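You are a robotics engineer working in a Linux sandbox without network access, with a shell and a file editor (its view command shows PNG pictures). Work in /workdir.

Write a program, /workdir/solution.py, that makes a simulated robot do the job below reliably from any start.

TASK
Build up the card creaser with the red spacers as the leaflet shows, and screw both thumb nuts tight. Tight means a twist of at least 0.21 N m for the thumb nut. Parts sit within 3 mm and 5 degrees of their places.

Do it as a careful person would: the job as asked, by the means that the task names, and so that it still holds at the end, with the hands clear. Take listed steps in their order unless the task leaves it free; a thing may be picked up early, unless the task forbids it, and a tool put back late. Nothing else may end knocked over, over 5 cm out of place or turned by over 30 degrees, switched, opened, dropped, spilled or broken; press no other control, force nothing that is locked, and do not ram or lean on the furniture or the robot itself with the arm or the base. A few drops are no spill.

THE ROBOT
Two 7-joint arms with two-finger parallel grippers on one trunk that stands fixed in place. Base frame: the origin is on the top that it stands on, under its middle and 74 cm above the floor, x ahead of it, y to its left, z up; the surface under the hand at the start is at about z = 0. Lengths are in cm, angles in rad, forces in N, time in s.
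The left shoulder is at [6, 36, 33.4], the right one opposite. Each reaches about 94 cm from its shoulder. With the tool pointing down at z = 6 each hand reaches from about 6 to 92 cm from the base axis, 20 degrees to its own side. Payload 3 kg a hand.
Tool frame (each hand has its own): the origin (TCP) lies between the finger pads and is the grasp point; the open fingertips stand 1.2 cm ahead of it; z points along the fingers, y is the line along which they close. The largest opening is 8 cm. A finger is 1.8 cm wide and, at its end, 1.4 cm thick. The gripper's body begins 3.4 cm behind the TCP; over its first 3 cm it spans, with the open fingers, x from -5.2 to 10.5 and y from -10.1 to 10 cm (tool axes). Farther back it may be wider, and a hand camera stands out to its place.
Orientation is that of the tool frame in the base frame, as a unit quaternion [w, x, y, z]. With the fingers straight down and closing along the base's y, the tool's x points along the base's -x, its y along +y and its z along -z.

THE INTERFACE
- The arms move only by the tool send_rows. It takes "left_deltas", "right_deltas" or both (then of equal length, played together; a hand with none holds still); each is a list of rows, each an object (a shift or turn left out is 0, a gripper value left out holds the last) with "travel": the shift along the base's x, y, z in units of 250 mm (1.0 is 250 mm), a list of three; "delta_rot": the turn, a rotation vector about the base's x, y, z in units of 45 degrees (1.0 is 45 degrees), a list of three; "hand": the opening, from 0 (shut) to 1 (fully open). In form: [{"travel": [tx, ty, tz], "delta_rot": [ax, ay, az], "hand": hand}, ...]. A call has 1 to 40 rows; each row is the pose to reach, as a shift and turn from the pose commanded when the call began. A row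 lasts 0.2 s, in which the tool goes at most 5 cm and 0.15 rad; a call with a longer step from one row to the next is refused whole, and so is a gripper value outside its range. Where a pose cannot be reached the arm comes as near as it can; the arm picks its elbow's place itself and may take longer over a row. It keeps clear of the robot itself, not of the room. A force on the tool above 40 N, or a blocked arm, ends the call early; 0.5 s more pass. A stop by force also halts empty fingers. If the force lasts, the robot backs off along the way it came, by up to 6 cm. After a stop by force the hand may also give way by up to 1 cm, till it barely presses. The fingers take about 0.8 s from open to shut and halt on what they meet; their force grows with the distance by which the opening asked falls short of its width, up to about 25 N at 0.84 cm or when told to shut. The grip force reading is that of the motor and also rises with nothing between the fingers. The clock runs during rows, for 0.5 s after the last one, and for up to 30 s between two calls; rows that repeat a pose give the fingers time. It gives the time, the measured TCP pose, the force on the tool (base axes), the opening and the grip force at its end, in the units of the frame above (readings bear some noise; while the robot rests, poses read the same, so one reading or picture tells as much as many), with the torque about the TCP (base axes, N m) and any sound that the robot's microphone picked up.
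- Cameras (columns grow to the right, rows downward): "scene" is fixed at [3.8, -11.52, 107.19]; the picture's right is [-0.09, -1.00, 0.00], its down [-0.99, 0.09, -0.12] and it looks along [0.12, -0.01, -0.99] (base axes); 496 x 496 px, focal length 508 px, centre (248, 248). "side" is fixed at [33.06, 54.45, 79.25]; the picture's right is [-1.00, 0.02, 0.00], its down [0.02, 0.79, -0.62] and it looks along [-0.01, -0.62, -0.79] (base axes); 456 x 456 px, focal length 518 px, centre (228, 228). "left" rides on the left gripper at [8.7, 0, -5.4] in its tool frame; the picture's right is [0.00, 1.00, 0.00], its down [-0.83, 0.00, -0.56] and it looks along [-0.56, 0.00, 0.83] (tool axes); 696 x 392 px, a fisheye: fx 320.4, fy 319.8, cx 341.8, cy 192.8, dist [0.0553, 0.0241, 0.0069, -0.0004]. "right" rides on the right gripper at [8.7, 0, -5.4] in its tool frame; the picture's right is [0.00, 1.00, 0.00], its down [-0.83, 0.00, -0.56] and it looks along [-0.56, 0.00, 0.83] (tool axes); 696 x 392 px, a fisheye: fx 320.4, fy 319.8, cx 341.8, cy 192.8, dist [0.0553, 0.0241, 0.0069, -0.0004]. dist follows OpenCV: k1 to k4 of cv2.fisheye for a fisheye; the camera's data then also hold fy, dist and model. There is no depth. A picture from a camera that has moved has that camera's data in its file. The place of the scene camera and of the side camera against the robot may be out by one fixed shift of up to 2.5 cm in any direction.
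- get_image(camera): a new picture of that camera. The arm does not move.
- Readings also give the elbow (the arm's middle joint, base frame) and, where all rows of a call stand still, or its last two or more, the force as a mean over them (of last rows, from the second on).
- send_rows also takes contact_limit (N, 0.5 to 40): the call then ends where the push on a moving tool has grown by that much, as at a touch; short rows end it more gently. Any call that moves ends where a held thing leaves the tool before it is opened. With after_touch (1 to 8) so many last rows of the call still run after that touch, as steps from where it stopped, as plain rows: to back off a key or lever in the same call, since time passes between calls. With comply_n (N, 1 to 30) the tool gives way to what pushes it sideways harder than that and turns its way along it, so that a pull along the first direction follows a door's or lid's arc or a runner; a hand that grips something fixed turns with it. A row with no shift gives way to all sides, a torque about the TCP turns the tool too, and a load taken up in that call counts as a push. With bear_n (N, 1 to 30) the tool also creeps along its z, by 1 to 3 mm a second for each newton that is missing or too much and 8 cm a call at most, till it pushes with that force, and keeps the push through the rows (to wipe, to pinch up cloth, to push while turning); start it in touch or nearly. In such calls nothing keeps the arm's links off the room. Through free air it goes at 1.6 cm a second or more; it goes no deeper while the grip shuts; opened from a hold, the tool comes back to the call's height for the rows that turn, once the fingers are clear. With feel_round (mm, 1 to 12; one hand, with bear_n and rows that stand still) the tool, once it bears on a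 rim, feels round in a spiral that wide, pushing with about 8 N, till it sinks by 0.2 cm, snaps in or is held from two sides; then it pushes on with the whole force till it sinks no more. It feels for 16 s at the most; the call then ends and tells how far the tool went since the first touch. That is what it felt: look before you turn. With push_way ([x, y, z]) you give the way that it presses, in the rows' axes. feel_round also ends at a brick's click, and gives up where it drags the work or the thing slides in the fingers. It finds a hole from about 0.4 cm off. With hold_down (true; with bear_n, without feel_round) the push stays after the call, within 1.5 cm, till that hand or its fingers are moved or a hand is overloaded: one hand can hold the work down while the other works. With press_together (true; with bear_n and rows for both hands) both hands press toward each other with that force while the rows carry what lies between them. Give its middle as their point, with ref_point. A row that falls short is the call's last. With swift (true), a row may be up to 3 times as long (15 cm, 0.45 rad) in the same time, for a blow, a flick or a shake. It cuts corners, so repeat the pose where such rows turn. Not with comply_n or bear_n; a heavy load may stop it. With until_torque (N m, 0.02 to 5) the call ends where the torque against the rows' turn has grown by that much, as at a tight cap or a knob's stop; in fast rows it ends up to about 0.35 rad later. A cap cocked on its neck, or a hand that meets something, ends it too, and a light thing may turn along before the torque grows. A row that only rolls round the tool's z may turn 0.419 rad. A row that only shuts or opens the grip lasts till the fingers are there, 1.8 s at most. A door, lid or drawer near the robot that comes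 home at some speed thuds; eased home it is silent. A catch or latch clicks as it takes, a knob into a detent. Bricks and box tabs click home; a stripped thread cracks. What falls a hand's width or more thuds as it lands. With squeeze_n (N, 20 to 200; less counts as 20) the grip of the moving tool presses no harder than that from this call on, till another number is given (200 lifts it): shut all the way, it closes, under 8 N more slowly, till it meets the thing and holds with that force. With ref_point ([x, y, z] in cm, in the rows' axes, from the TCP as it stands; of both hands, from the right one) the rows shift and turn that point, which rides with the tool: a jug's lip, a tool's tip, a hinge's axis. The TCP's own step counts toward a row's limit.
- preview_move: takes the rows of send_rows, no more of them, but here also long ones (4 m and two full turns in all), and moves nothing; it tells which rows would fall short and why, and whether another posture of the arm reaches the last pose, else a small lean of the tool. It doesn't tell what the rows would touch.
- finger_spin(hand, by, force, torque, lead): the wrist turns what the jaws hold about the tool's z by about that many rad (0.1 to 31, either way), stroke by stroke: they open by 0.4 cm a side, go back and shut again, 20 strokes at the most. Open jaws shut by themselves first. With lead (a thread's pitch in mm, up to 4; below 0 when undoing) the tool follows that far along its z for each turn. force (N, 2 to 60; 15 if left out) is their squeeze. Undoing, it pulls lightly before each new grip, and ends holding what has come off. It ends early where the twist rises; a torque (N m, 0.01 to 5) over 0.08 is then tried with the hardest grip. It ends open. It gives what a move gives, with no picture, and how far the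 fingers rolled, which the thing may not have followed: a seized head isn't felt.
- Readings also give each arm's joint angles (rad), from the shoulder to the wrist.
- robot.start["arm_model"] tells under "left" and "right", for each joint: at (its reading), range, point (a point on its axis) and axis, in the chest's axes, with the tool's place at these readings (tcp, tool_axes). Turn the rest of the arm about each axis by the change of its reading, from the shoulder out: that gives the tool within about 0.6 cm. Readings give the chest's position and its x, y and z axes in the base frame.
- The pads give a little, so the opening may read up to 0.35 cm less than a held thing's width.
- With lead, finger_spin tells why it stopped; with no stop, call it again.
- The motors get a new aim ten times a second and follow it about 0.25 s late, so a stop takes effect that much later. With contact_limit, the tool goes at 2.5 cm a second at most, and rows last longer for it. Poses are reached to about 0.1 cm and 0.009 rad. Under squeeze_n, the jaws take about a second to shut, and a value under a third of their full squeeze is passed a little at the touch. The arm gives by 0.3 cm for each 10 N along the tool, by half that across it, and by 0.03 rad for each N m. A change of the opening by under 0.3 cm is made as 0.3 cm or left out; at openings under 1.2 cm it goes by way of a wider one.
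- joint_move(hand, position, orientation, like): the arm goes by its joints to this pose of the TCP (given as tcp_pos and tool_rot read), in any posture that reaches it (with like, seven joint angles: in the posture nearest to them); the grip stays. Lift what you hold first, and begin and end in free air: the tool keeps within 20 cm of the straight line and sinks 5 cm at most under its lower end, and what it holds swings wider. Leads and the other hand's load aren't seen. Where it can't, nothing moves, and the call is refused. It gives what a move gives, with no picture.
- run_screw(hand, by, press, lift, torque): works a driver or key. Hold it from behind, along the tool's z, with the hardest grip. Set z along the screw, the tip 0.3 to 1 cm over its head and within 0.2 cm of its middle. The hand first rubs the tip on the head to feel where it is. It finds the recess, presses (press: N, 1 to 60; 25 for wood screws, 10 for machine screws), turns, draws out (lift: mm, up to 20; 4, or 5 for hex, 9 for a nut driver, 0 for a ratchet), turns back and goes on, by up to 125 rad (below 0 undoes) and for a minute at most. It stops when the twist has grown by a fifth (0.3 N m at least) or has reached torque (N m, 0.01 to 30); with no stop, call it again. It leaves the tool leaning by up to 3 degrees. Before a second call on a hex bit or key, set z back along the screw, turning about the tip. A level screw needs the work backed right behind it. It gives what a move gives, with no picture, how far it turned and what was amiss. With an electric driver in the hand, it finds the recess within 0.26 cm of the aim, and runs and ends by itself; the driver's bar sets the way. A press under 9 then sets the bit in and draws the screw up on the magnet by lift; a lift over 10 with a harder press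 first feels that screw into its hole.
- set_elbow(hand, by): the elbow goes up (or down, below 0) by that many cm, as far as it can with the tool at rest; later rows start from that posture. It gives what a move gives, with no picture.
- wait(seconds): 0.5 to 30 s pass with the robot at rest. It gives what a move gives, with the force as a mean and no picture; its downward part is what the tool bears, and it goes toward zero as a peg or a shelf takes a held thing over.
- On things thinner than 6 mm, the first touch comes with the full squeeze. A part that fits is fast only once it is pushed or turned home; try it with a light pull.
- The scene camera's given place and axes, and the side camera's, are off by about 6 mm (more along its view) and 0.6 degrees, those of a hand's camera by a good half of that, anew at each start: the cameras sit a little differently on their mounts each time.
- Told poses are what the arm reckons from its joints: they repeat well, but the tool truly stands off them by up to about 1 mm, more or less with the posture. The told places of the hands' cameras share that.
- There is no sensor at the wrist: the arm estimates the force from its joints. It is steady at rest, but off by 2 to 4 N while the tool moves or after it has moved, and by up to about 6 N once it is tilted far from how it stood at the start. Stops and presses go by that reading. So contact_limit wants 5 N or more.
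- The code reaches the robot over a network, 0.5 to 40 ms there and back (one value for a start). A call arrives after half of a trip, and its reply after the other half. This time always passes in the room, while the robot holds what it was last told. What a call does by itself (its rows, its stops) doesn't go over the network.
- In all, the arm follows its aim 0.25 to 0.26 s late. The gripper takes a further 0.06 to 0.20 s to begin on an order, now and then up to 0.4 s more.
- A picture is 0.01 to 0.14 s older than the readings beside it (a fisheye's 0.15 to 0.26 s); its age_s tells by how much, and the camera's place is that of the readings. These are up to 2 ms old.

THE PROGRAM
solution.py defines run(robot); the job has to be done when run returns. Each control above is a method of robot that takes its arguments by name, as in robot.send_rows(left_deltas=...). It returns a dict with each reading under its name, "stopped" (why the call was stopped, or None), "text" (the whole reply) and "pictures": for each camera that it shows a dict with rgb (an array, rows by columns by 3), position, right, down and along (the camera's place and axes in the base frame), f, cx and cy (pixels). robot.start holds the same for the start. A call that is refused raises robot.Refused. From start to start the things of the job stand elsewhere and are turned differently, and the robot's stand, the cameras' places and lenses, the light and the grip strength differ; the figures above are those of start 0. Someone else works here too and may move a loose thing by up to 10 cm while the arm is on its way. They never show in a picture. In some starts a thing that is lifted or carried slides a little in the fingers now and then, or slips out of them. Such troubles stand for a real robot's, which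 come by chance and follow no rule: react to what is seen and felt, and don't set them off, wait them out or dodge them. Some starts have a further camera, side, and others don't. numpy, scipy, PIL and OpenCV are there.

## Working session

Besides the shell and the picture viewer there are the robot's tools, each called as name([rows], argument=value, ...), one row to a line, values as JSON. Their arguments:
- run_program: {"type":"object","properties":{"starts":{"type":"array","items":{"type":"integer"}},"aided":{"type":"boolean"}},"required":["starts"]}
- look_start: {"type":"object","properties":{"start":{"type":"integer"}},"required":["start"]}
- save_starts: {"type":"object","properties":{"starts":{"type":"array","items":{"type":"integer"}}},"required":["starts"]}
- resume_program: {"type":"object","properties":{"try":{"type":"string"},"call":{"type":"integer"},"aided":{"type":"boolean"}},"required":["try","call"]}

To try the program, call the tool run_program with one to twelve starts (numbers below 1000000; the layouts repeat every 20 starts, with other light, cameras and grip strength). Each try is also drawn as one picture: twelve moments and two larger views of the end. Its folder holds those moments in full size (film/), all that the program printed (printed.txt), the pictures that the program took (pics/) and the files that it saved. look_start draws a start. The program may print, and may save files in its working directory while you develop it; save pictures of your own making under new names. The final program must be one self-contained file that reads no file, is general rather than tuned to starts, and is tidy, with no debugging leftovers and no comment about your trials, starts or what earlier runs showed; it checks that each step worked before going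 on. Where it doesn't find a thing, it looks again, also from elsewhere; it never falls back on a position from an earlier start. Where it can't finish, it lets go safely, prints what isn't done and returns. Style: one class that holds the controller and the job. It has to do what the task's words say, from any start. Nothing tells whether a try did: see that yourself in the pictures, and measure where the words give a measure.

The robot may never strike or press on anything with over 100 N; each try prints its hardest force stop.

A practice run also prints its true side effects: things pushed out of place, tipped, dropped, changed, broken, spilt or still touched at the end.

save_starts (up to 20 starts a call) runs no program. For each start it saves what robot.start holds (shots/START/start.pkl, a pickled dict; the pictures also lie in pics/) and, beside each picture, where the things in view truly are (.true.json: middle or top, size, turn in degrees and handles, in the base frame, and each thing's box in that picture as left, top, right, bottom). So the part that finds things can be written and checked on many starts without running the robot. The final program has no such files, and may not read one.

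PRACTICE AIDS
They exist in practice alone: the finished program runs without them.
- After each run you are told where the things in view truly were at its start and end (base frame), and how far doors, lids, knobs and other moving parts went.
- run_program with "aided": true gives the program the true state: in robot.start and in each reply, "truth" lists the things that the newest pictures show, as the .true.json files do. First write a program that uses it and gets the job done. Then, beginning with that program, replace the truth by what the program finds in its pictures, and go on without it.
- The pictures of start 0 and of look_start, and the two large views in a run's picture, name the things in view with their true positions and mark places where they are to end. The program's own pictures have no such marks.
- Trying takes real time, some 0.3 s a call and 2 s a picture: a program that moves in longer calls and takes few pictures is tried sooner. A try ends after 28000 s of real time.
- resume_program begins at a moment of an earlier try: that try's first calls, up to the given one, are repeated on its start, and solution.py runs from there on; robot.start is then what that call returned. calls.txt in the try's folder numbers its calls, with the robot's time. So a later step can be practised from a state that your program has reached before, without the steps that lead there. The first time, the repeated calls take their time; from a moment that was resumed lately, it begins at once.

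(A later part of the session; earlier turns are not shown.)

```bash
cd /workdir; cat src/10_motion.py
```

```text
class Refusal(Setback):
    """A move cannot be made."""


class CreaserBuilder:
    """The controller and the job."""

    def __init__(self, robot):
        self.robot = robot
        self.state = dict(robot.start)
        self.arms = robot.start["arm_model"]
        self.chest = np.array(robot.start["chest position"], float)
        self.commanded = {hand: self.pose(hand) for hand in SIDE}
        self.mounts = {hand: np.zeros(6) for hand in SIDE}
        self.parts = []
        self.base = None
        self.leaflet = None
        self.seats = []
        self.aims = {}
        self.held = None
        self.last_kind = None
        self.turned_down = []
        self.phantoms = []
        self.in_doubt = True
        self.setbacks = 0
        self.parked = {hand: self.parked_arm(hand) for hand in SIDE}

    # ---------------------------------------------------------------- geometry

    @staticmethod
    def turn(axis, angle):
        """Rotation matrices about a vector, for one angle or an array of them."""
        return Rotation.from_rotvec(np.multiply.outer(angle, np.asarray(axis, float))).as_matrix()

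    @classmethod
    def tool_axes(cls, yaw, tilt=0.0):
        """The tool pointing down, leant about its closing line (camera side up) and turned about z."""
        return cls.turn(UP, yaw) @ cls.turn([0, 1, 0], tilt) @ np.diag([-1.0, 1.0, -1.0])

    @staticmethod
    def heading(direction):
        return np.arctan2(direction[..., 1], direction[..., 0])

    # ---------------------------------------------------------------- the arms' model

    def forward(self, hand, joints):
        """Points and axes of all joints, and the tool's pose, for each row of joint angles."""
        arm = self.arms[hand]
        axes = np.tile(np.eye(3), (len(joints), 1, 1))
        origin = np.tile(self.chest, (len(joints), 1))
        points, lines = [], []
        for point, line, angle in zip(np.array(arm["point"]), np.array(arm["axis"]), (joints - arm["at"]).T):
            points.append(axes @ point + origin)
            lines.append(axes @ line)
            axes = axes @ self.turn(line / np.linalg.norm(line), angle)
            origin = points[-1] - axes @ point
        return (np.stack(points, 1), np.stack(lines, 1), axes @ arm["tcp"] + origin,
                axes @ np.transpose(arm["tool_axes"]))

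    def inverse(self, hand, places, axes, swing=0.0, start=None):
        """Joint angles for tool poses with the elbow swung out by a set angle, and which of them are reached."""
        low, high = np.transpose(self.arms[hand]["range"]) + [[0.06], [-0.06]]
        if start is None:
            bearing = self.heading(places - 20 * axes[:, :, 2] - self.forward(hand, np.zeros((1, 7)))[0][0, 1])
            roll = SIDE[hand] * (self.heading(axes[:, :, 1]) - np.pi / 2 - bearing)
            start = np.tile([0.0, 0.3, 0.0, 2.2, 0.0, 1.0, 0.0], (len(places), 1))
            start[:, 0] = -SIDE[hand] * bearing
            start[:, 2] = swing
            start[:, 6] = (roll + 1.25 * np.pi) % (2 * np.pi) - 1.25 * np.pi
        joints = start
        for _ in range(20):
            points, lines, tcp, tool = self.forward(hand, joints)
            error = np.hstack([(places - tcp) / 30, Rotation.from_matrix(axes @ tool.swapaxes(1, 2)).as_rotvec()])
            if np.abs(error).max() < 1e-4:
                break
            rates = np.concatenate([np.cross(lines, tcp[:, None] - points) / 30, lines], 2)
            rates[:, 2] = 0
            step = (rates @ np.linalg.solve(rates.swapaxes(1, 2) @ rates + 1e-3 * np.eye(6), error[..., None]))[..., 0]
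            joints = np.clip(joints + step / np.maximum(1, np.abs(step).max(1, keepdims=True) / 0.5), low, high)
        return joints, np.linalg.norm(error, axis=1) < 3e-3

    def arm_balls(self, hand, joints):
        """Balls (x, y, z, radius) that cover an arm: six for the upper arm, then elbow to wrist, then the hand."""
        points, lines, tcp, tool = self.forward(hand, joints)
        shoulder, upper, elbow, wrist = points[:, 1], points[:, 2], points[:, 3], points[:, 4]
        forearm = lines[:, 4] * np.sign(np.sum(lines[:, 4] * (wrist - elbow), 1, keepdims=True))
        balls = [(shoulder + k * lines[:, 1], 6) for k in (-7, 0, 7)]
        balls += [(shoulder + k * (upper - shoulder), 6) for k in (0.25, 0.5, 0.75)]
        balls += [(elbow + k * lines[:, 3], 6) for k in (-5.5, 0, 5.5)]
        balls += [(wrist - back * forearm - SIDE[hand] * aside * lines[:, 5], radius) for back, aside, radius in
                  [(32, 0, 6), (26, 0, 6), (20, 0, 6), (14, 6, 4.5), (7, 8.5, 4.5), (0, 8, 5.5), (0, 0, 5.3)]]
        balls += [(tcp + tool @ place, radius) for place, radius in
                  [([0, 0, -25.2], 4.5), ([0, 0, -20.7], 5), ([0, 0, -14.5], 4.8), ([-4.5, 4.5, -12.5], 3),
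                   ([0, 0, -2], 11)]]
        return np.stack([np.c_[centre, np.full(len(joints), radius)] for centre, radius in balls], 1)

    def parked_arm(self, hand):
        place, axes = self.post(hand, PARK)
        return self.arm_balls(hand, self.inverse(hand, place[None], axes[None])[0])[0]

    @staticmethod
    def trunk_balls(hand=None, share=1.0):
        """Balls that cover the camera post and the arms' feet, with a share of the guard that a hand must keep."""
        balls = [(0, 0, z, radius) for z, radius in [(0.5, 4.5), (2, 4.5), (3.5, 4.6), (7, 2.6)]]
        balls += [(x, y, 9.65, 1) for x in np.arange(6.3, -8, -1) for y in (-1.75, -0.9, 0, 0.9, 1.75)
                  if x > 5 or abs(y) > 1]
        balls += [(-0.37 * k, 0, 10 + k, 2.7 if k < 12 else 4.5) for k in range(0, 70, 4)]
        for arm, y in zip(SIDE, (36, -36)):
            foot, column = (0, 0) if hand is None else OWN_GUARD if arm == hand else OTHER_GUARD
            feet = [(6, y, 1, 7.5), (6, y, 7, 6.8), (-2, y, 6, 6.5)]
            feet += [(x, y + aside, 1.5, 6) for x in (-3, 2) for aside in (-3.5, 3.5)]
            balls += [(*place, radius + share * foot) for *place, radius in feet]
            balls += [(6, y, z, 6 + share * column) for z in (14, 20, 26, 33)]
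        return np.array(balls, float)

    @staticmethod
    def box_gap(places, axes, boxes, balls):
        """For each tool pose, the least distance from boxes in the tool frame to any ball."""
        local = ((balls[:, :3] - places[:, None]) @ axes).astype(np.float32)
        gaps = [np.linalg.norm(np.maximum(np.maximum(box[0::2] - local, local - box[1::2]), 0), axis=2)
                for box in np.asarray(boxes, np.float32)]
        return (np.min(gaps, 0) - balls[:, 3]).min(1, initial=np.inf)

    @staticmethod
    def finger_boxes(opening):
        return [[-0.95, 0.95, *sorted([side * opening / 2, side * (opening / 2 + thick)]), back, front]
                for side in (1, -1) for thick, back, front in FINGER]

    def hand_gap(self, places, axes, opening, balls):
        """The room that the gripper has to spare beyond its margins, for each tool pose."""
        return np.minimum(self.box_gap(places, axes, HAND_BOXES, balls) - 0.4,
                          2 * (self.box_gap(places, axes, self.finger_boxes(opening), balls) - 0.1))

    def arm_gap(self, hand, joints, balls):
        """The room that the arm has to spare from elbow to wrist, for each row of joint angles."""
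        arm = self.arm_balls(hand, joints)[:, 6:-1]
        gaps = np.linalg.norm(arm[:, :, None, :3] - balls[:, :3], axis=3) - arm[:, :, None, 3] - balls[:, 3]
        return np.minimum(gaps.min((1, 2)), (arm[..., 2] - arm[..., 3]).min(1)) - 0.5

    # ---------------------------------------------------------------- moving

    @staticmethod
    def other(hand):
        return "right" if hand == "left" else "left"

    def call(self, control, **arguments):
        try:
            reply = getattr(self.robot, control)(**arguments)
        except self.robot.Refused as refusal:
            raise Refusal(f"the robot refused {control}: {refusal}") from None
        self.state.update(reply)
        if self.held is not None and "left the tool" in (reply.get("stopped") or ""):
            self.commanded[self.held.hand] = self.pose(self.held.hand)
            raise self.loss()
        return reply

    def loss(self):
        """Notes that the held part is gone, and takes the hand off the shaft if it is over one."""
        kind, hand = self.held.kind, self.held.hand
        self.in_doubt = True
        self.let_go()
        if min(np.linalg.norm((self.pose(hand)[0] - self.shaft(side))[:2]) for side in (0, 1)) < 3.5:
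            self.rise(hand)
        return Setback(f"the {kind} slipped out of the fingers")

    def pose(self, hand):
        w, x, y, z = self.state[hand + "_tool_rot"]
        return np.array(self.state[hand + "_tcp_pos"], float), Rotation.from_quat([x, y, z, w]).as_matrix()

    def joints(self, hand):
        return np.array(self.state[hand + "_joint angles"], float)

    def opening(self, hand):
        return self.state[hand + "_opening"]

    def rows(self, hand, place, axes=None, step=2.5, roll=0.12):
        """Rows that lead in a straight line from the pose last commanded to a new one."""
        origin, tool = self.commanded[hand]
        turn = np.zeros(3) if axes is None else Rotation.from_matrix(axes @ tool.T).as_rotvec()
        angle = np.linalg.norm(turn) + 1e-9
        count = min(40, int(max(np.linalg.norm(place - origin) / step, angle / roll)) + 1)
        return [{"travel": ((place - origin) * k / count / 25).tolist(),
                 "delta_rot": (turn * min(1, roll * k / angle) / (np.pi / 4)).tolist()} for k in range(1, count + 1)]

    def move(self, hand, place, axes=None, step=2.5, roll=0.12, **options):
        """Moves in a straight line and returns why the move was stopped, if it was."""
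        rows = self.rows(hand, place, axes, step, roll)
        stopped = self.call("send_rows", **{hand + "_deltas": rows}, **options)["stopped"]
        self.note_command(hand, place, self.commanded[hand][1] if axes is None else axes, stopped)
        return stopped

    def preview(self, hand, rows):
        return self.call("preview_move", **{hand + "_deltas": rows})["text"]

    def note_command(self, hand, place, axes, stopped):
        """Keeps the commanded pose, which the arm follows more steadily than corrections from its readings."""
        arrived = not stopped and np.linalg.norm(self.pose(hand)[0] - place) < 0.4
        self.commanded[hand] = (place, axes) if arrived else self.pose(hand)

    def set_jaws(self, hand, opening):
        self.call("send_rows", **{hand + "_deltas": [{"hand": float(np.clip(opening / 8, 0, 1))}]})

    def swing_to(self, hand, joints, place=None, axes=None):
        """Goes by the joints, in legs short enough to stay on the path that was checked. A knock uses up tries."""
        start = self.joints(hand)
        legs = int(np.abs(joints - start)[:6].max() / 0.8) + 1
        for leg, like in enumerate(np.linspace(start, joints, legs + 1)[1:], 1):
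            tcp, tool = (value[0] for value in self.forward(hand, like[None])[2:])
            if leg == legs and place is not None:
                tcp, tool = place, axes
            x, y, z, w = Rotation.from_matrix(tool).as_quat().tolist()
            stopped = self.call("joint_move", hand=hand, position=tcp.tolist(), orientation=[w, x, y, z],
                                like=like.tolist())["stopped"]
            self.note_command(hand, tcp, tool, stopped)
            if stopped:
                self.in_doubt = True
                self.setbacks += TRIES // 3
                raise Setback(f"the {hand} arm met something on its way")

    def obstacles(self, hand, room, other_arm):
        """What a hand has to keep clear of, and what its arm has to."""
        return [np.vstack([room, self.trunk_balls(hand, share), other_arm + [0, 0, 0, share * OTHER_GUARD[1]]])
                for share in (1, 0.45)]

    def routes(self, hand, joints, place, axes):
        """Lists of postures on clear ways to a pose: directly, or up and toward the open, across and down again."""
        other = self.other(hand)
        for_hand, for_arm = self.obstacles(hand, self.room_balls(), self.arm_balls(other, self.joints(other)[None])[0])
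        boxes = [*HAND_BOXES, *self.finger_boxes(self.opening(hand)), *self.load_boxes(hand)]
        origin, tool = self.pose(hand)
        ends, places = np.array([self.joints(hand), joints]), np.array([origin, place])
        narrow = []
        for pull, height in product((0, 0.35, 0.7), (0, 14, 22, 30, 38)):
            raised = places + pull * (self.post(hand, OPEN_AIR)[0] - places) * [1, 1, 0]
            raised[:, 2] = np.maximum(raised[:, 2], height)
            above, reached = self.inverse(hand, raised, np.array([tool, axes]), start=ends)
            postures = [ends[0], *above[reached & (np.linalg.norm(raised - places, axis=1) > 1)], ends[1]]
            path = np.vstack([np.linspace(a, b, int(np.abs(b - a).max() / 0.06) + 2)
                              for a, b in zip(postures, postures[1:])])
            tcp, tools = self.forward(hand, path)[2:]
            gaps = np.minimum.reduce([self.box_gap(tcp, tools, boxes, for_hand), self.arm_gap(hand, path, for_arm),
                                      tcp[:, 2] - (5 if self.leaflet else LEAFLET.height + 2)])
            apart = np.minimum(*[np.linalg.norm((tcp - end)[:, :2], axis=1) for end in (tcp[0], tcp[-1])])
            spare = (gaps - np.minimum(2, min(gaps[0], gaps[-1], 1.0) - 0.3 + 0.25 * apart)).min()
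            if spare >= 0:
                yield postures[1:]
            elif gaps.min() > min(gaps[0], gaps[-1], 0.6) - 0.3:
                narrow.append((spare, postures[1:]))
        for _, postures in sorted(narrow, key=lambda way: -way[0]):
            yield postures

    def travel(self, hand, place, axes, joints=None):
        """Takes the tool through free air to a pose, by another way if the robot refuses one."""
        if joints is None:
            (joints,), (reached,) = self.inverse(hand, place[None], axes[None])
            if not reached:
                raise Setback(f"the {hand} hand does not reach {np.round(place)}")
        for skipped in (0, 1, 3, 6):
            postures = next(islice(self.routes(hand, joints, place, axes), skipped, None), None)
            if postures is None:
                break
            try:
                for posture in postures[:-1]:
                    self.swing_to(hand, posture)
                self.swing_to(hand, joints, place, axes)
            except Refusal:
                continue
            if np.linalg.norm(self.pose(hand)[0] - place) < 1:
                return
        raise Refusal(f"the {hand} arm has no clear way to {np.round(place)}")

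    def post(self, hand, post):
        """One of the fixed poses for parking and looking, on a hand's own side."""
        x, y, z, yaw, tilt = post
        return np.array([x, SIDE[hand] * y, z], float), self.tool_axes(np.radians(SIDE[hand] * yaw), np.radians(tilt))

    def take_post(self, hand, post):
        place, axes = self.post(hand, post)
        here, tool = self.pose(hand)
        if np.linalg.norm(here - place) > 0.5 or np.abs(tool - axes).max() > 0.05:
            self.travel(hand, place, axes)

    def make_way_for(self, hand):
        self.take_post(self.other(hand), PARK)

    def park(self):
        for hand in sorted(SIDE, key=lambda hand: -SIDE[hand] * self.pose(hand)[0][1]):
            self.take_post(hand, PARK)
```

```bash
cd /workdir; cat src/30_plan.py
```

```text
    # ---------------------------------------------------------------- planning

    @staticmethod
    def part_balls(part):
        """Small balls that line a part's skin."""
        shape = KINDS[part.kind]
        if part.kind == "bridge":
            rim = [(x, y) for x in np.linspace(-1, 1, 12) * (shape.reach - 0.4) for y in (-1.1, 0, 1.1)]
        else:
            angles = np.linspace(0, 2 * np.pi, int(8 * shape.radius), endpoint=False)
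            rim = (shape.radius - 0.4) * np.c_[np.cos(angles), np.sin(angles)]
        levels = np.linspace(1, -1, int(shape.height / 1.1) + 1) * (shape.height / 2 - 0.4)
        points = np.array([(x, y, z) for x, y in rim for z in levels]) @ part.axes.T + part.centre
        return np.c_[points, np.full(len(points), 0.5)]

    def room_balls(self, without=None, finished=False):
        """Balls that cover the leaflet, the wall, the loose parts and the creaser, as it is or when finished."""
        if self.leaflet is None:
            return np.zeros((0, 4))
        sheet = [(LEAFLET.lean * z + 0.5, y, z) for z in np.linspace(0.5, LEAFLET.height, 12)
                 for y in np.linspace(-1, 1, 19) * LEAFLET.half_width]
        plate = [(x, y, 0.3) for x in np.linspace(-1, 1, 10) * (PLATE[0] - 0.4)
                 for y in np.linspace(-1, 1, 15) * (PLATE[1] - 0.4)]
        plate += [(x, side * y, -0.4) for side in (1, -1) for x in (-0.8, 0, 0.8) for y in (8.0, 8.7, 9.4)]
        shafts = [self.shaft(side) + z * UP for side in (0, 1) for z in np.arange(SHAFT_TIP - PLATE[2] - 0.7, 0, -0.8)]
        wall = [self.leaflet.foot + [WALL.behind + WALL.radius, 0, 20]]
        groups = [(sheet @ self.leaflet.axes.T + self.leaflet.foot, 1.3), (np.array(wall), WALL.radius),
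                  (plate @ self.base.axes.T + self.base.centre, 0.5), (np.array(shafts), 0.8)]
        parts = [part for part in self.parts if part is not without]
        parts += [seat for seat in self.seats if seat.filled or finished]
        return np.vstack([np.c_[points, np.full(len(points), radius)] for points, radius in groups]
                         + [self.part_balls(part) for part in parts])

    def load_boxes(self, hand):
        """What a hand holds, as a box in its tool frame."""
        if self.held is None or self.held.hand != hand:
            return []
        balls = self.part_balls(self.held)
        return [np.c_[balls[:, :3].min(0) - 0.5, balls[:, :3].max(0) + 0.5].ravel()]

    def lay_out_seats(self):
        """Lists the places of all parts on the shafts, in the leaflet's order."""
        height = 0.0
        for kinds in STEPS:
            for side, kind in enumerate(kinds):
                sides = (side,) if len(kinds) == 2 else (0, 1)
                foot = np.mean([self.shaft(k) for k in sides], 0) + height * UP
                self.seats.append(Record(kind=kind, sides=sides, centre=foot + KINDS[kind].height / 2 * UP,
                                         axes=self.base.axes @ self.turn(UP, np.pi / 2), filled=False))
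            height += KINDS[kinds[0]].height

    def fitting_axes(self, hand):
        """The tool over a shaft: its jaws close across the row of shafts, its camera is on the arm's own side."""
        yaw = self.heading(self.base.axes[:, 0])
        return self.tool_axes((yaw + np.pi / 2) % np.pi - np.pi / 2 - SIDE[hand] * np.pi / 2)

    def serves(self, hand, side):
        """Whether a hand can work on a shaft with room to spare."""
        places = self.shaft(side) * [1, 1, 0] + np.outer([SHAFT_TIP - 3, SHAFT_TIP + 6.5], UP)
        joints, reached = self.inverse(hand, places, np.array([self.fitting_axes(hand)] * 2))
        low, high = np.transpose(self.arms[hand]["range"])
        return reached.all() and np.minimum(joints - low, high - joints).min() > 0.1

    def fitters(self, sides=(0, 1)):
        """The hands that serve all of the given shafts."""
        return [hand for hand in SIDE if all((hand, side) in self.aims for side in sides)]

    @classmethod
    def least_height(cls, tilt):
        """How low the TCP may go with fingertips and gripper clear of the table."""
        return max(PAD.ahead * np.cos(tilt) + PAD.half_width * abs(np.sin(tilt)) + 0.15,
                   0.5 - (CORNERS @ cls.tool_axes(0, tilt)[2]).min())

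    @staticmethod
    def level_tilt(axes):
        """The tool's tilt at which a part stands on an end, given the part's axes in the tool frame."""
        return np.arctan(-axes[0, 2] / axes[2, 2])

    @staticmethod
    def width(kind, axes):
        """A part's width between the jaws, given its axes in the tool frame."""
        return KINDS[kind].height if abs(axes[1, 2]) > 0.7 else 2 * KINDS[kind].radius

    @staticmethod
    def stance(kind, up):
        """How a part rests whose axis has this upward share."""
        return LYING if abs(up) < 0.995 else UPSIDE_DOWN if kind == "nut" and up < 0 else STANDING

    @classmethod
    def best_rest(cls, kind, axes):
        """The best stance that the tool can give a part with these axes in the tool frame, and its tilt for that."""
        if abs(axes[1, 2]) > 0.7:
            return LYING, 0.0
        quarters = np.arange(-4, 5) * np.pi / 2
        tilts = np.arctan2(axes[0, 2], -axes[2, 2]) + quarters
        return min((cls.stance(kind, np.cos(quarter)), tilt) for quarter, tilt in zip(quarters, tilts)
                   if RELEASE_TILTS[0] - SAFE_LEAN < tilt < RELEASE_TILTS[-1] + SAFE_LEAN)

    def fallen_choices(self, part, tilts):
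        """Ways to take a part that lies or leans, across its axis or from end to end."""
        shape = KINDS[part.kind]
        choices = []
        for quarter, tilt in product(range(0, 4, 2 if shape.height < shape.radius else 1), tilts):
            yaw = self.bearing(part) + quarter * np.pi / 2
            axes = self.tool_axes(yaw, tilt).T @ part.axes
            if part.kind == "bridge":
                holds = [part.centre + shift * part.axes[:, 0] for shift in (0, -1.5, 1.5, -3, 3)]
            elif quarter % 2:
                holds = [part.centre] if abs(axes[1, 2]) > 0.95 else []
            else:
                holds = [part.centre - np.sign(axes[2, 2]) * max(0, shape.height / 2 - 1.1) * part.axes[:, 2]]
            choices += [(hold + lift * UP, yaw, tilt) for hold in holds for lift in (0.1, 0.35, 0.6, 0.85)
                        if hold[2] + lift > self.least_height(tilt)]
        return choices

    def grip_choices(self, part, tilts, fine):
        """Ways to take a part, as low as the table allows: for each the TCP, the tool's yaw and its tilt."""
        if not self.upright(part):
            return self.fallen_choices(part, tilts)
        shape = KINDS[part.kind]
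        yaws = np.linspace(0, 2 * np.pi, 48 if fine else 24, endpoint=False)
        shifts = [0, 0.45, -0.45, 0.7] if fine else [0]
        if part.kind == "bridge":
            yaws = self.bearing(part) + np.array([0, np.pi])
            shifts = [0, -1.5, 1.5, -3, 3] if len(tilts) > 1 else [0]
        foot = part.centre - shape.height / 2 * UP
        choices = []
        for tilt, shift, lift in product(tilts, shifts, [0, 0.25, 0.5] if fine else [0]):
            sine, cosine = np.sin(tilt), np.cos(tilt)
            height = lift + max(self.least_height(tilt), shape.grip)
            off = 0 if part.kind == "bridge" else shift
            depth = min((PAD.ahead - off * sine) / cosine,
                        (PAD.half_width + np.sign(tilt) * off * cosine) / max(abs(sine), 1e-6))
            if shape.height - (height - depth) > (WHEEL_BITE if part.kind == "wheel" else LEAST_BITE):
                choices += [(foot + [shift * np.cos(yaw), shift * np.sin(yaw), height], yaw, tilt) for yaw in yaws]
        return choices

    def workable(self, hand, choices, opening, balls, swing=0.0, least=(0, 0)):
        """Those of the choices that a hand reaches without touching anything, the best first."""
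        places, yaws, tilts = map(np.array, zip(*choices))
        axes = self.tool_axes(yaws, tilts)
        backs = places - APPROACH * axes[:, :, 2]
        guards, for_arm = self.obstacles(hand, balls[:0], self.parked[self.other(hand)])
        things = np.vstack([balls, self.trunk_balls()])
        near = [group[np.linalg.norm(group[:, :3] - places.mean(0), axis=1) - group[:, 3] < 24]
                for group in (things, guards)]
        keep, gaps = np.arange(len(places)), np.full((len(places), 2), np.inf)
        for share, k in product((0, 0.25, 0.6, 1), (1, 0)):
            stops = places[keep] + share * (backs - places)[keep]
            gaps[keep, k] = np.minimum(gaps[keep, k], self.hand_gap(stops, axes[keep], opening, near[k]))
            keep = np.flatnonzero((gaps > least).all(1))
            if not len(keep):
                return []
        low, reached_low = self.inverse(hand, places[keep], axes[keep], swing)
        high, reached_high = self.inverse(hand, backs[keep], axes[keep], start=low)
        for_arm = np.vstack([for_arm, balls[balls[:, 2] + balls[:, 3] > 3]])
        arm_gaps = np.minimum(self.arm_gap(hand, low, for_arm), self.arm_gap(hand, high, for_arm))
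        spare = np.minimum(gaps[keep].min(1), arm_gaps)
        slack = np.abs(np.array([low, high])[..., None] - self.arms[hand]["range"]).min((0, 2, 3))
        off_middle = np.linalg.norm(places[keep, :2] - np.median(places[:, :2], 0), axis=1)
        scores = (np.minimum(spare, 1.5) + 4 * np.minimum(spare, 0) + 3 * np.minimum(slack, 0.3)
                  - 0.8 * np.abs(tilts[keep]) - 0.08 * np.abs(high[:, 6] + 0.6) - 0.1 * off_middle
                  - 0.5 * (places[keep, 2] - places[:, 2].min()))
        ways = [Record(hand=hand, place=places[k], axes=axes[k], yaw=yaws[k], tilt=tilts[k], opening=opening,
                       joints=high[n], gap=spare[n], guard=gaps[k, 1], score=scores[n])
                for n, k in enumerate(keep) if arm_gaps[n] > least[0] and reached_low[n] and reached_high[n]]
        return sorted(ways, key=lambda way: -way.score)

    def grips(self, part, hands, search=FROM_ABOVE, finished=False, bettering=True):
        """Workable grips on a part, the best first: those that end in a better stance, or else the others."""
        balls = self.room_balls(without=part, finished=finished)
        stance, shape = self.stance(part.kind, part.axes[2, 2]), KINDS[part.kind]
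        if not bettering and shape.height < shape.radius:
            return []
        by_width = {}
        for choice in self.grip_choices(part, search.tilts, search.fine):
            axes = self.tool_axes(*choice[1:]).T @ part.axes
            if bettering == (stance == STANDING or self.best_rest(part.kind, axes)[0] < stance):
                by_width.setdefault(self.width(part.kind, axes), []).append(choice)
        grips = [grip for hand, swing, (width, choices) in product(hands, search.swings, by_width.items())
                 for grip in self.workable(hand, choices, width + JAW_PLAY, balls, swing, search.least)]
        return sorted((grip for grip in grips if not self.like_turned_down(grip)), key=lambda grip: -grip.score)

    def like_turned_down(self, grip):
        """Whether this grip failed before, or two others by the same arm in the same lean."""
        alike = [bad for bad in self.turned_down
                 if grip.hand == bad.hand and np.linalg.norm(grip.place - bad.place) < 1.5
                 and abs(grip.tilt - bad.tilt) < 0.1 and abs(grip.joints[2] - bad.joints[2]) < 0.2]
        return len(alike) > 1 or any(np.abs(grip.axes - bad.axes).max() < 0.4 for bad in alike)

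    def ready(self, part, finished=False):
        """Whether a part stands where a hand that serves both shafts can take it from straight above."""
        return self.stance(part.kind, part.axes[2, 2]) == STANDING and bool(
            self.grips(part, self.fitters(), finished=finished))

    def granted(self, grip):
        """Whether the robot, which guards its own body, lets a hand get to a grip in some posture."""
        if grip.guard > 1:
            return True
        self.make_way_for(grip.hand)
        text = self.preview(grip.hand, self.rows(grip.hand, grip.place, grip.axes, step=400, roll=4))
        return "every row is in reach" in text or "another posture" in text

    def awkward_grip(self, part, finished=False):
        """The best grip by either hand, sought ever more widely until one leaves ample room."""
        best = None
        for search, bettering in [*((search, bettering) for bettering in (True, False) for search in WIDER_SEARCHES),
                                  (LAST_SEARCH, True), (LAST_SEARCH, False)]:
            if best is None or (best.gap < AMPLE_GAP and search is not LAST_SEARCH):
                grips = self.grips(part, SIDE, search, finished, bettering)[:40]
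                better = [grip for grip in grips if best is None or grip.score > best.score]
                best = next(filter(self.granted, better), best)
        return best

    def release(self):
        """How to let go of the held part so that it settles most gently in the best stance that it can be given."""
        held, shape = self.held, KINDS[self.held.kind]
        stance, rest = self.best_rest(held.kind, held.axes)
        balls = self.part_balls(held)[:, :3]
        ways = []
        for tilt in RELEASE_TILTS[np.abs(RELEASE_TILTS - rest) < SAFE_LEAN]:
            axes = self.tool_axes(0, tilt)
            height = max(0.4 - (balls @ axes[2]).min(), self.least_height(tilt))
            ways.append((height + axes[2] @ held.centre + abs(tilt - rest), tilt, height, axes @ held.centre))
        _, tilt, height, offset = min(ways, key=lambda way: way[0])
        axes = self.tool_axes(0, rest) @ held.axes
        if stance != LYING:
            axes = self.levelled(axes)
        return Record(tilt=tilt, height=height, offset=offset * [1, 1, 0], axes=axes,
                      middle=shape.radius if stance == LYING else shape.height / 2)

    def open_spot(self):
        """A way to put the held part on a free spot where it is easy to take, and the part as it will rest there."""
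        held, release = self.held, self.release()
        balls = self.room_balls()
        solid = np.vstack([balls, self.trunk_balls()])
        solid = solid[solid[:, 2] - solid[:, 3] < 12]
        spots = self.base.centre[:2] + np.mgrid[-10:24:2, -44:45:2].reshape(2, -1).T
        room = (np.linalg.norm(spots[:, None] - solid[:, :2], axis=2) - solid[:, 3]).min(1) - KINDS[held.kind].reach
        stretch = {hand: np.abs(np.linalg.norm(spots - self.parked[hand][1, :2], axis=1) - 52) for hand in SIDE}
        stretch = np.maximum(np.min([stretch[hand] for hand in self.fitters()], 0), stretch[held.hand])
        worth = (np.minimum(room, 4.5) - 0.3 * np.maximum(stretch - 14, 0)
                 - 0.02 * np.linalg.norm(spots - self.pose(held.hand)[0][:2], axis=1))
        makeshifts = []
        for spot in [spots[k] for k in np.argsort(-worth) if room[k] > 2][:80:2]:
            choices = [(np.r_[spot, release.height] - self.turn(UP, yaw) @ release.offset, yaw, release.tilt)
                       for yaw in np.arange(12) * np.pi / 6]
            ways = self.workable(held.hand, choices, held.width + JAW_PLAY, balls)
            for way in [way for way in ways if not self.like_turned_down(way)][:4]:
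                moved = Record(kind=held.kind, centre=np.r_[spot, release.middle],
                               axes=self.turn(UP, way.yaw) @ release.axes)
                if way.gap > AMPLE_GAP and self.handy(moved):
                    return way, moved
                makeshifts.append((way, moved))
        if not makeshifts:
            self.turned_down = []
            raise Setback(f"there is no free spot for the {held.kind}")
        return max(makeshifts, key=lambda makeshift: makeshift[0].gap)

    def handy(self, part):
        """Whether a part is ready to be fitted or, if it does not stand as it should, is easy to turn."""
        if self.stance(part.kind, part.axes[2, 2]) == STANDING:
            return self.ready(part, finished=True)
        return any(grip.gap > AMPLE_GAP for grip in self.grips(part, SIDE, WIDER_SEARCHES[0]))
```

```bash
cd /workdir; cat src/35_survey.py src/40_job.py
```

```text
    # ---------------------------------------------------------------- taking stock

    def look_round(self, posts):
        """Pictures from those of the posts that each hand can get to."""
        views = []
        for hand in sorted(SIDE, key=lambda hand: SIDE[hand] * self.pose(hand)[0][1]):
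            self.make_way_for(hand)
            for post in posts:
                try:
                    self.take_post(hand, post)
                except Setback:
                    continue
                views.append(self.look(hand))
        return views

    def find_base(self, views):
        """The creaser's base with the yellow dot on its +y side. The cameras' mounts are fitted along with it."""
        yaws = np.arange(20) * np.pi / 20
        stencils = [self.stencil(*PLATE[:2], yaw) for yaw in yaws]
        for place, number in self.peaks(views, "green", PLATE[2], stencils, 0.3)[:2]:
            for yaw in (yaws[number], yaws[number] - np.pi):
                guess = Record(kind="base", centre=np.r_[place, PLATE[2] / 2], axes=self.turn(UP, yaw))
                base = self.fit(views, guess, [1, 1, 0, 0, 0, 0.1], (12, 8, 5, 3, 2), calibrate=True)
                dot = base.centre + base.axes @ [DOT.x, SHAFT_Y, PLATE[2] / 2]
                yellow = [self.likeness(self.sample(view.image, self.project(view, dot[None, None])), "yellow").item()
                          for view in views]
                if sorted(yellow)[-2] > 0.5 and np.sort(base.agreement)[-2] > 0.5:
                    return base
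        return None

    def take_aim(self, views):
        """Looks at the base from close by, to fit the mounts and to learn where each hand has each shaft."""
        views, sights = list(views), {}
        for hand in sorted(SIDE, key=lambda hand: SIDE[hand] * self.pose(hand)[0][1]):
            self.make_way_for(hand)
            axes = self.fitting_axes(hand)
            stops = [(side, self.shaft(side) * [1, 1, 0] + (SHAFT_TIP + above) * UP, axes)
                     for side in (0, 1) if self.serves(hand, side) for above in (12, 3.8)]
            for turned in self.turn(UP, np.radians([-90, 0, 90])) @ axes:
                places = self.base.centre * [1, 1, 0] + (SHAFT_TIP + 5.5) * UP + VIEW_SHIFTS @ turned[:, :2].T
                reached = self.inverse(hand, places, np.array([turned] * len(places)))[1]
                stops += [(None, place, turned) for place in places[reached][:1]]
            for side, place, axes in stops:
                try:
                    self.travel(hand, place, axes)
                except Setback:
                    continue
                views.append(self.look(hand))
                if side is not None and place[2] < SHAFT_TIP + 4:
                    sights[hand, side] = views[-1]
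        self.base = self.fit(views, self.base, [1, 1, 0, 0, 0, 0.1], (24, 16, 10, 6, 4, 2, 2), calibrate=True)
        fits = {key: self.fit([view], self.base, [0.1, 0.1, 0.1, 0, 0, 0], (3, 2)) for key, view in sights.items()}
        self.aims = {key: fit.centre - self.base.centre for key, fit in fits.items() if fit.agreement[0] > 0.3}
        if not self.fitters():
            raise Setback("no hand has a good view of both shafts")
        self.lay_out_seats()

    def wanted(self, kind):
        """How many loose parts of a kind there should be."""
        if kind == "short spacer":
            return 2
        return sum(seat.kind == kind and not seat.filled for seat in self.seats)

    def count(self, kind):
        return sum(part.kind == kind for part in self.parts)

    def missing(self):
        return {kind for kind in KINDS if kind != "short spacer" and self.count(kind) < self.wanted(kind)}

    def overlap(self, part, other):
        """Whether two parts would have to take up the same room."""
        balls = self.part_balls(part)[:, :3]
        for local in ((np.vstack([balls, part.centre]) - other.centre) @ other.axes):
            shape = KINDS[other.kind]
            aside = np.hypot(max(0, abs(local[0]) - shape.reach + shape.radius), local[1])
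            if aside < shape.radius - 0.2 and abs(local[2]) < shape.height / 2 - 0.1:
                return True
        return np.linalg.norm(part.centre - other.centre) < 0.9

    def take_in(self, candidates):
        """Keeps the best candidates that are wanted and do not overlap.

        One that still stands where it stood counts more, and one at a place where nothing could be taken less.
        """
        for part in candidates:
            letdowns = sum(np.linalg.norm(part.centre - place) < 0.6 for place in self.phantoms)
            stayed = any(old.kind == part.kind and np.linalg.norm(part.centre - old.centre) < 0.4
                         and self.upright(old) and self.upright(part) for old in self.parts)
            part.rank += -0.1 * letdowns if letdowns else 0.1 * stayed
        self.parts = []
        for part in sorted(candidates, key=lambda part: -part.rank):
            known = self.parts + [seat for seat in self.seats if seat.filled]
            if (part.merit > LEAST_MERIT and self.count(part.kind) < self.wanted(part.kind)
                    and not any(self.overlap(part, other) for other in known)):
                self.parts.append(part)

    def survey(self):
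        """Finds the base, the leaflet and all loose parts, looking from further posts if any is missing."""
        views, fallen = [], {self.last_kind}
        for posts in (LOOKOUTS, MORE_LOOKOUTS):
            views += self.look_round(posts)
            if not self.seats:
                self.base = self.find_base(views)
                self.leaflet = self.base and self.find_leaflet(views)
                if self.leaflet is None:
                    continue
                self.take_aim(views)
                self.leaflet = self.find_leaflet(views) or self.leaflet
            self.take_in([part for kind, lying, propped in product(KINDS, (False, True), (False, True))
                          if self.wanted(kind) and (kind in fallen or not (lying or propped))
                          and not (lying and kind == "bridge")
                          for part in self.candidates(views, kind, lying, propped)])
            unsure = {part.kind for part in self.parts if part.rank < SURE_RANK and not self.upright(part)}
            if not self.missing() and not unsure and self.setbacks < 2:
                return
            fallen |= self.missing() | unsure
        if not self.seats:
            raise Setback("the base or the leaflet is not to be seen")

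    # ---------------------------------------------------------------- handling parts

    def approach(self, way):
        """Takes the tool to where it looks at a grip from, or sets a part down from."""
        self.make_way_for(way.hand)
        try:
            self.travel(way.hand, way.place - APPROACH * way.axes[:, 2], way.axes, way.joints)
        except Setback:
            self.turned_down.append(way)
            raise

    def lower(self, way, place, axes):
        """Feels its way from there to the table, if the robot agrees, and returns how far it fell short."""
        if "every row is in reach" not in self.preview(way.hand, self.rows(way.hand, place, axes, step=0.4)):
            self.turned_down.append(way)
            raise Setback(f"the {way.hand} hand cannot get down to {np.round(place)}")
        for _ in range(2):
            self.move(way.hand, place, axes, step=0.4, contact_limit=8)
            short = np.linalg.norm(self.pose(way.hand)[0] - place)
            if short < 0.25:
                break
        return short

    def back_off(self, hand):
        place, axes = self.commanded[hand]
        self.move(hand, place - APPROACH * axes[:, 2], step=1.5)

    def check_hold(self):
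        """Makes sure that the jaws still stand at the width of the part that they took."""
        if abs(self.opening(self.held.hand) - self.held.width) > 0.5:
            raise self.loss()

    def take(self, part, grip):
        """Closes the jaws on a part and notes how it sits between them."""
        hand, self.last_kind = grip.hand, part.kind
        loose = 0 if self.upright(part) else 0.1
        turns = [loose, loose, 0.1 if part.kind == "bridge" else loose]
        self.set_jaws(hand, grip.opening)
        self.approach(grip)
        far = self.look(hand)
        shifts = [(x, y, 0) for x in (0, 0.5, -0.5) for y in (0, 0.5, -0.5)]
        seen = self.seek(far, part, [0.3, 0.3, loose * (abs(part.axes[2, 2]) > 0.1), *turns], shifts)
        if seen.merit < CLOSE_MERIT:
            self.in_doubt = True
            self.turned_down.append(grip)
            self.phantoms.append(part.centre)
            raise Setback(f"the {part.kind} is no longer where it was")
        turn = self.turn(UP, (self.bearing(seen) - self.bearing(part) + np.pi / 2) % np.pi - np.pi / 2)
        short = self.lower(grip, seen.centre + turn @ (grip.place - part.centre), turn @ grip.axes)
        self.in_doubt = True
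        near = self.look(hand)
        seen = self.fit([far, near], seen, [0.2, 0.2, 0.1, *turns], (6, 3, 2))
        agreement = max(seen.agreement[1], self.fit([near], seen, [0.2, 0.2, 0.2, *turns], (6, 3, 2)).agreement[0])
        if short > 0.25 or agreement < 0.4:
            self.turned_down.append(grip)
            self.back_off(hand)
            raise Setback(f"the {part.kind} is not between the fingers")
        self.set_jaws(hand, 0)
        view = self.look(hand)
        if abs(self.opening(hand) - (grip.opening - JAW_PLAY)) > 0.5:
            self.turned_down.append(grip)
            self.set_jaws(hand, grip.opening)
            self.back_off(hand)
            raise Setback(f"the jaws did not close on the {part.kind}")
        place, axes = self.pose(hand)
        seen.centre = seen.centre - axes[:, 1] * ((seen.centre - place) @ axes[:, 1])
        gripped = self.fit([view], seen, [0.1, 0.1, loose, *turns], (6, 3, 2))
        self.held = Record(kind=part.kind, hand=hand, centre=((seen.centre + gripped.centre) / 2 - place) @ axes,
                           axes=axes.T @ gripped.axes, width=grip.opening - JAW_PLAY, agreement=gripped.agreement[0])
        self.parts = [other for other in self.parts if other is not part]
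        self.in_doubt = False

    def inspect_hold(self):
        """Looks whether the held part has slid in the fingers, and notes where it is now."""
        held = self.held
        view = self.look(held.hand)
        self.check_hold()
        place, axes = self.pose(held.hand)
        expected = Record(kind=held.kind, centre=place + axes @ held.centre, axes=axes @ held.axes)
        seen = self.fit([view], expected, [0, 0.05, 0.2, 0, 0.1, 0], (6, 3, 2), axes)
        slide = (seen.centre - expected.centre) @ axes
        if (np.linalg.norm(slide) > 0.2 or abs(slide[2]) > 0.08 or np.abs(seen.axes - expected.axes).max() > 0.025
                or seen.agreement[0] < 0.8 * held.agreement):
            shifts = [(x, 0, z) for x in (0, 0.35, -0.35) for z in (0, 0.3, 0.6, 0.9, -0.3)]
            seen = self.seek(view, expected, IN_PADS, shifts, axes)
            held.centre, held.axes = (seen.centre - place) @ axes, axes.T @ seen.axes

    def let_go(self):
        held, self.held = self.held, None
        self.set_jaws(held.hand, held.width + JAW_PLAY)

    def set_down(self):
        """Puts the held part on a free spot and looks where it has come to rest."""
        self.inspect_hold()
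        way, moved = self.open_spot()
        self.approach(way)
        self.lower(way, way.place, way.axes)
        self.check_hold()
        self.let_go()
        self.parts.append(moved)
        self.back_off(way.hand)
        shifts = [(x, y, 0) for x in np.linspace(-1.8, 1.8, 7) for y in (0, 0.6, -0.6)]
        turning = 0.1 * (moved.kind == "bridge" or not self.upright(moved))
        seen = self.seek(self.look(way.hand), moved, [0.3, 0.3, 0, 0, 0, turning], shifts, self.turn(UP, way.yaw))
        if seen.merit < CLOSE_MERIT:
            self.in_doubt = True
            raise Setback(f"the {moved.kind} is not where it was put")
        moved.centre, moved.axes = seen.centre, seen.axes

    def bring_out(self, part, grip):
        """Moves a part that lies awkwardly to an open spot, and turns it toward standing as it should."""
        self.take(part, grip)
        self.back_off(grip.hand)
        self.set_down()

    def clear_tight_spots(self):
        """Brings out the parts that the growing stacks would shut in, and those that the robot barely gets at."""
        for part in list(self.parts):
            if (part.kind == "short spacer" or len(self.turned_down) > 2 or self.over(part, self.next_seat())
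                    or self.ready(part, finished=True)):
                continue
            later = self.awkward_grip(part, finished=True)
            if later is None or later.gap < AMPLE_GAP:
                now = self.awkward_grip(part)
                if now is not None and (later is None or later.guard < AMPLE_GAP or now.gap > later.gap + 0.05):
                    self.bring_out(part, now)

    def fetch(self, seat):
        """Takes hold of a part for a seat from straight above, bringing one out or turning it first if need be."""
        for _ in range(4):
            parts = [part for part in self.parts if part.kind == seat.kind]
            parts = [part for part in parts if self.over(part, seat)] or parts
            ways = [(part, grip) for part in parts if self.stance(part.kind, part.axes[2, 2]) == STANDING
                    for grip in self.grips(part, self.fitters(seat.sides))[:1]]
            if ways:
                part, grip = max(ways, key=lambda way: min(way[1].gap, 0.8)
                                 - 0.05 * np.linalg.norm(way[0].centre - seat.centre))
                self.take(part, grip)
                return part
            ways = [(part, grip) for part in parts for grip in [self.awkward_grip(part)] if grip is not None]
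            if not ways:
                self.turned_down, self.in_doubt = [], True
                self.phantoms += [part.centre for part in parts]
                raise Setback(f"no hand gets at a {seat.kind}" if parts else f"no {seat.kind} is to be seen")
            self.bring_out(*max(ways, key=lambda way: way[1].score))
        raise Setback(f"no {seat.kind} can be taken from above")

    @staticmethod
    def over(part, seat):
        return np.linalg.norm((part.centre - seat.centre)[:2]) < 0.6

    # ---------------------------------------------------------------- building

    def seated_pose(self, seat):
        """The tool's pose with the held part on its seat."""
        held = self.held
        axes = self.fitting_axes(held.hand)
        axes = self.levelled(axes @ held.axes) @ held.axes.T
        if seat.kind == "bridge":
            skew = self.heading(seat.axes[:, 0]) - self.heading(axes @ held.axes[:, 0])
            axes = self.turn(UP, (skew + np.pi / 2) % np.pi - np.pi / 2) @ axes
        return seat.centre + self.aim(held.hand, seat) - axes @ held.centre, axes

    def aim(self, hand, seat):
        return np.mean([self.aims[hand, side] for side in seat.sides], 0)

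    def start_thread(self, hand):
        """Turns the held nut a little while bearing on the stud, and tells by a light pull whether it has caught."""
        rows = [{"delta_rot": [0, 0, -k / 8]} for k in range(1, 9)]
        self.call("send_rows", **{hand + "_deltas": rows}, bear_n=4)
        self.commanded[hand] = self.pose(hand)
        return self.move(hand, self.pose(hand)[0] + 0.6 * UP, step=0.06, contact_limit=7) is not None

    def thread_on(self, seat):
        """Lowers the held part onto its shaft as far as the gripper can follow, trying round about if it is blocked."""
        hand = self.held.hand
        foot = seat.centre[2] - KINDS[seat.kind].height / 2
        place, axes = self.seated_pose(seat)
        self.travel(hand, place + (SHAFT_TIP + 2 - foot) * UP, axes)
        for nudge in NUDGES:
            self.inspect_hold()
            if abs(self.level_tilt(self.held.axes)) > (0.04 if seat.kind == "nut" else 0.15):
                raise Setback(f"the {seat.kind} has turned in the fingers")
            place, axes = self.seated_pose(seat)
            place = place + axes[:, :2] @ nudge
            self.swing_to(hand, self.joints(hand), place + (SHAFT_TIP + 1 - foot) * UP, axes)
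            lowest = SHAFT_TIP + 0.5 + HAND_BOXES[0, 5] + 7 * abs(axes[2, 0])
            self.move(hand, np.r_[place[:2], max(place[2], lowest)], step=0.13, contact_limit=FITTING_PUSH)
            self.check_hold()
            reached = foot + self.pose(hand)[0][2] - place[2]
            slid_on = reached < max(foot + 0.35, SHAFT_SHOULDER - 0.5)
            if slid_on if seat.kind != "nut" else not slid_on and self.start_thread(hand):
                return
            self.move(hand, place + (SHAFT_TIP + 1.5 - foot) * UP, step=0.5, contact_limit=15)
            if slid_on:
                self.held.axes = self.held.axes * [1, -1, -1]
                raise Setback("the nut slides over the thread, so it is upside down")
        raise Setback(f"the {seat.kind} does not go on its shaft")

    def rise(self, hand):
        """Takes the tool straight up, clear of the shafts."""
        place = self.commanded[hand][0]
        self.move(hand, np.r_[place[:2], max(place[2], SHAFT_TIP + 5)], step=1.5)

    def inspect_seat(self, hand, seat):
        """Looks at a seat from two sides, and gives the part that is on it or is stuck above it, if there is one."""
        expected = seat.centre + self.aim(hand, seat)
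        self.make_way_for(hand)
        views = []
        for axes in self.turn(UP, SIDE[hand] * np.radians([0, -90, 90])) @ self.fitting_axes(hand):
            if len(views) < 2:
                with suppress(Refusal):
                    self.travel(hand, expected * [1, 1, 0] + (SHAFT_TIP + 5) * UP, axes)
                    views.append(self.look(hand))
        if not views:
            raise Setback(f"the seat of the {seat.kind} cannot be looked at")
        foot = seat.centre[2] - KINDS[seat.kind].height / 2
        guesses = [Record(kind=seat.kind, centre=expected + lift * UP, axes=seat.axes)
                   for lift in (0, 0.4, SHAFT_SHOULDER - foot, SHAFT_TIP - foot) if lift >= 0]
        fits = [self.fit(views, guess, [0.1, 0.1, 0.2, 0, 0, 0], (6, 3, 2)) for guess in guesses]
        for part in fits:
            part.merit = np.mean([self.merit(view, part) for view in views])
            part.seated = abs(part.centre[2] - expected[2]) < 0.4
        best = max(fits, key=lambda part: part.merit + 0.1 * part.seated)
        return best if best.merit > SEAT_MERIT else None

    def lean_on_nut(self, hand, seat):
        """Turns a nut in slow strokes that are long enough for the pads to slide over its ribs."""
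        place = seat.centre + self.aim(hand, seat) + (KINDS["nut"].grip - KINDS["nut"].height / 2) * UP
        for start in (0.6, 0.45, 0.3):
            axes = self.turn(UP, start) @ self.fitting_axes(hand)
            self.move(hand, place, axes)
            self.set_jaws(hand, 0)
            self.move(hand, place, self.turn(UP, -THREAD.stroke) @ axes, roll=0.05, contact_limit=20)
            self.set_jaws(hand, 2 * KINDS["nut"].radius + JAW_PLAY)

    def tighten(self, hand, seat):
        """Runs a nut down until the twist rises, leans on it, and makes sure that it then takes the twist at once."""
        rolled, leant = 0.0, False
        for _ in range(7):
            reply = self.call("finger_spin", hand=hand, by=float(np.clip(THREAD.roll - rolled, 4, 18)),
                              lead=THREAD.pitch_mm, torque=THREAD.twist)
            self.commanded[hand] = self.pose(hand)
            rolled += reply.get("fingers rolled", 0)
            if "twist" in (reply["stopped"] or ""):
                if leant:
                    return
                self.lean_on_nut(hand, seat)
                leant = True
        raise Setback("the nut does not get tight")

    def fill(self, seat):
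        """Puts a part on its seat and makes sure that it is there."""
        part = self.fetch(seat)
        hand = self.held.hand
        if not (seat.kind == "nut" and self.over(part, seat) and self.start_thread(hand)):
            self.back_off(hand)
            self.thread_on(seat)
        self.in_doubt = True
        try:
            if seat.kind == "nut":
                self.held = None
                self.tighten(hand, seat)
        finally:
            self.held = None
            self.set_jaws(hand, max(self.opening(hand), 2 * KINDS[seat.kind].radius + JAW_PLAY))
            self.rise(hand)
        part = self.inspect_seat(hand, seat)
        if part is None or not part.seated:
            raise Setback(f"the {seat.kind} is not on its seat")
        seat.filled, self.in_doubt = True, False

    def next_seat(self):
        return next((seat for seat in self.seats if not seat.filled), None)

    def take_stock(self):
        """Finds out how things stand, at the start and after a setback: on the table, and on the next seat."""
        started = bool(self.seats)
        self.park()
        self.survey()
        seat = self.next_seat()
        if started and seat is not None and seat.kind in self.missing():
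            part = self.inspect_seat(self.fitters(seat.sides)[0], seat)
            if part is not None and part.seated and seat.kind != "nut":
                seat.filled = True
            elif part is not None:
                self.parts.append(part)
        self.in_doubt = False
        self.clear_tight_spots()

    def recover(self):
        """Frees the hand after a setback: a part that is still held is stood on the table."""
        if self.held is not None:
            self.set_down()

    def withdraw(self):
        """Leaves the hands empty and clear. A part without a free spot is lowered where it is and let go."""
        try:
            self.recover()
        except Setback:
            if self.held is not None:
                hand = self.held.hand
                with suppress(Setback):
                    self.move(hand, self.pose(hand)[0] * [1, 1, 0], step=0.5, contact_limit=8)
                    self.let_go()
                    self.back_off(hand)
        with suppress(Setback):
            self.park()

    def build(self):
        while self.setbacks < TRIES and not (self.seats and self.seats[-1].filled):
            try:
                self.recover()
                if self.in_doubt:
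                    self.take_stock()
                self.fill(self.next_seat())
                self.setbacks = 0
            except Setback as setback:
                print(f"Setback: {setback}.")
                self.setbacks += 1
        self.withdraw()
        undone = [seat.kind for seat in self.seats if not seat.filled]
        if undone or not self.seats:
            print("Not done:", ", ".join(undone) or "anything")
        else:
            print("The creaser is built and both nuts are tight.")


def run(robot):
    CreaserBuilder(robot).build()
```

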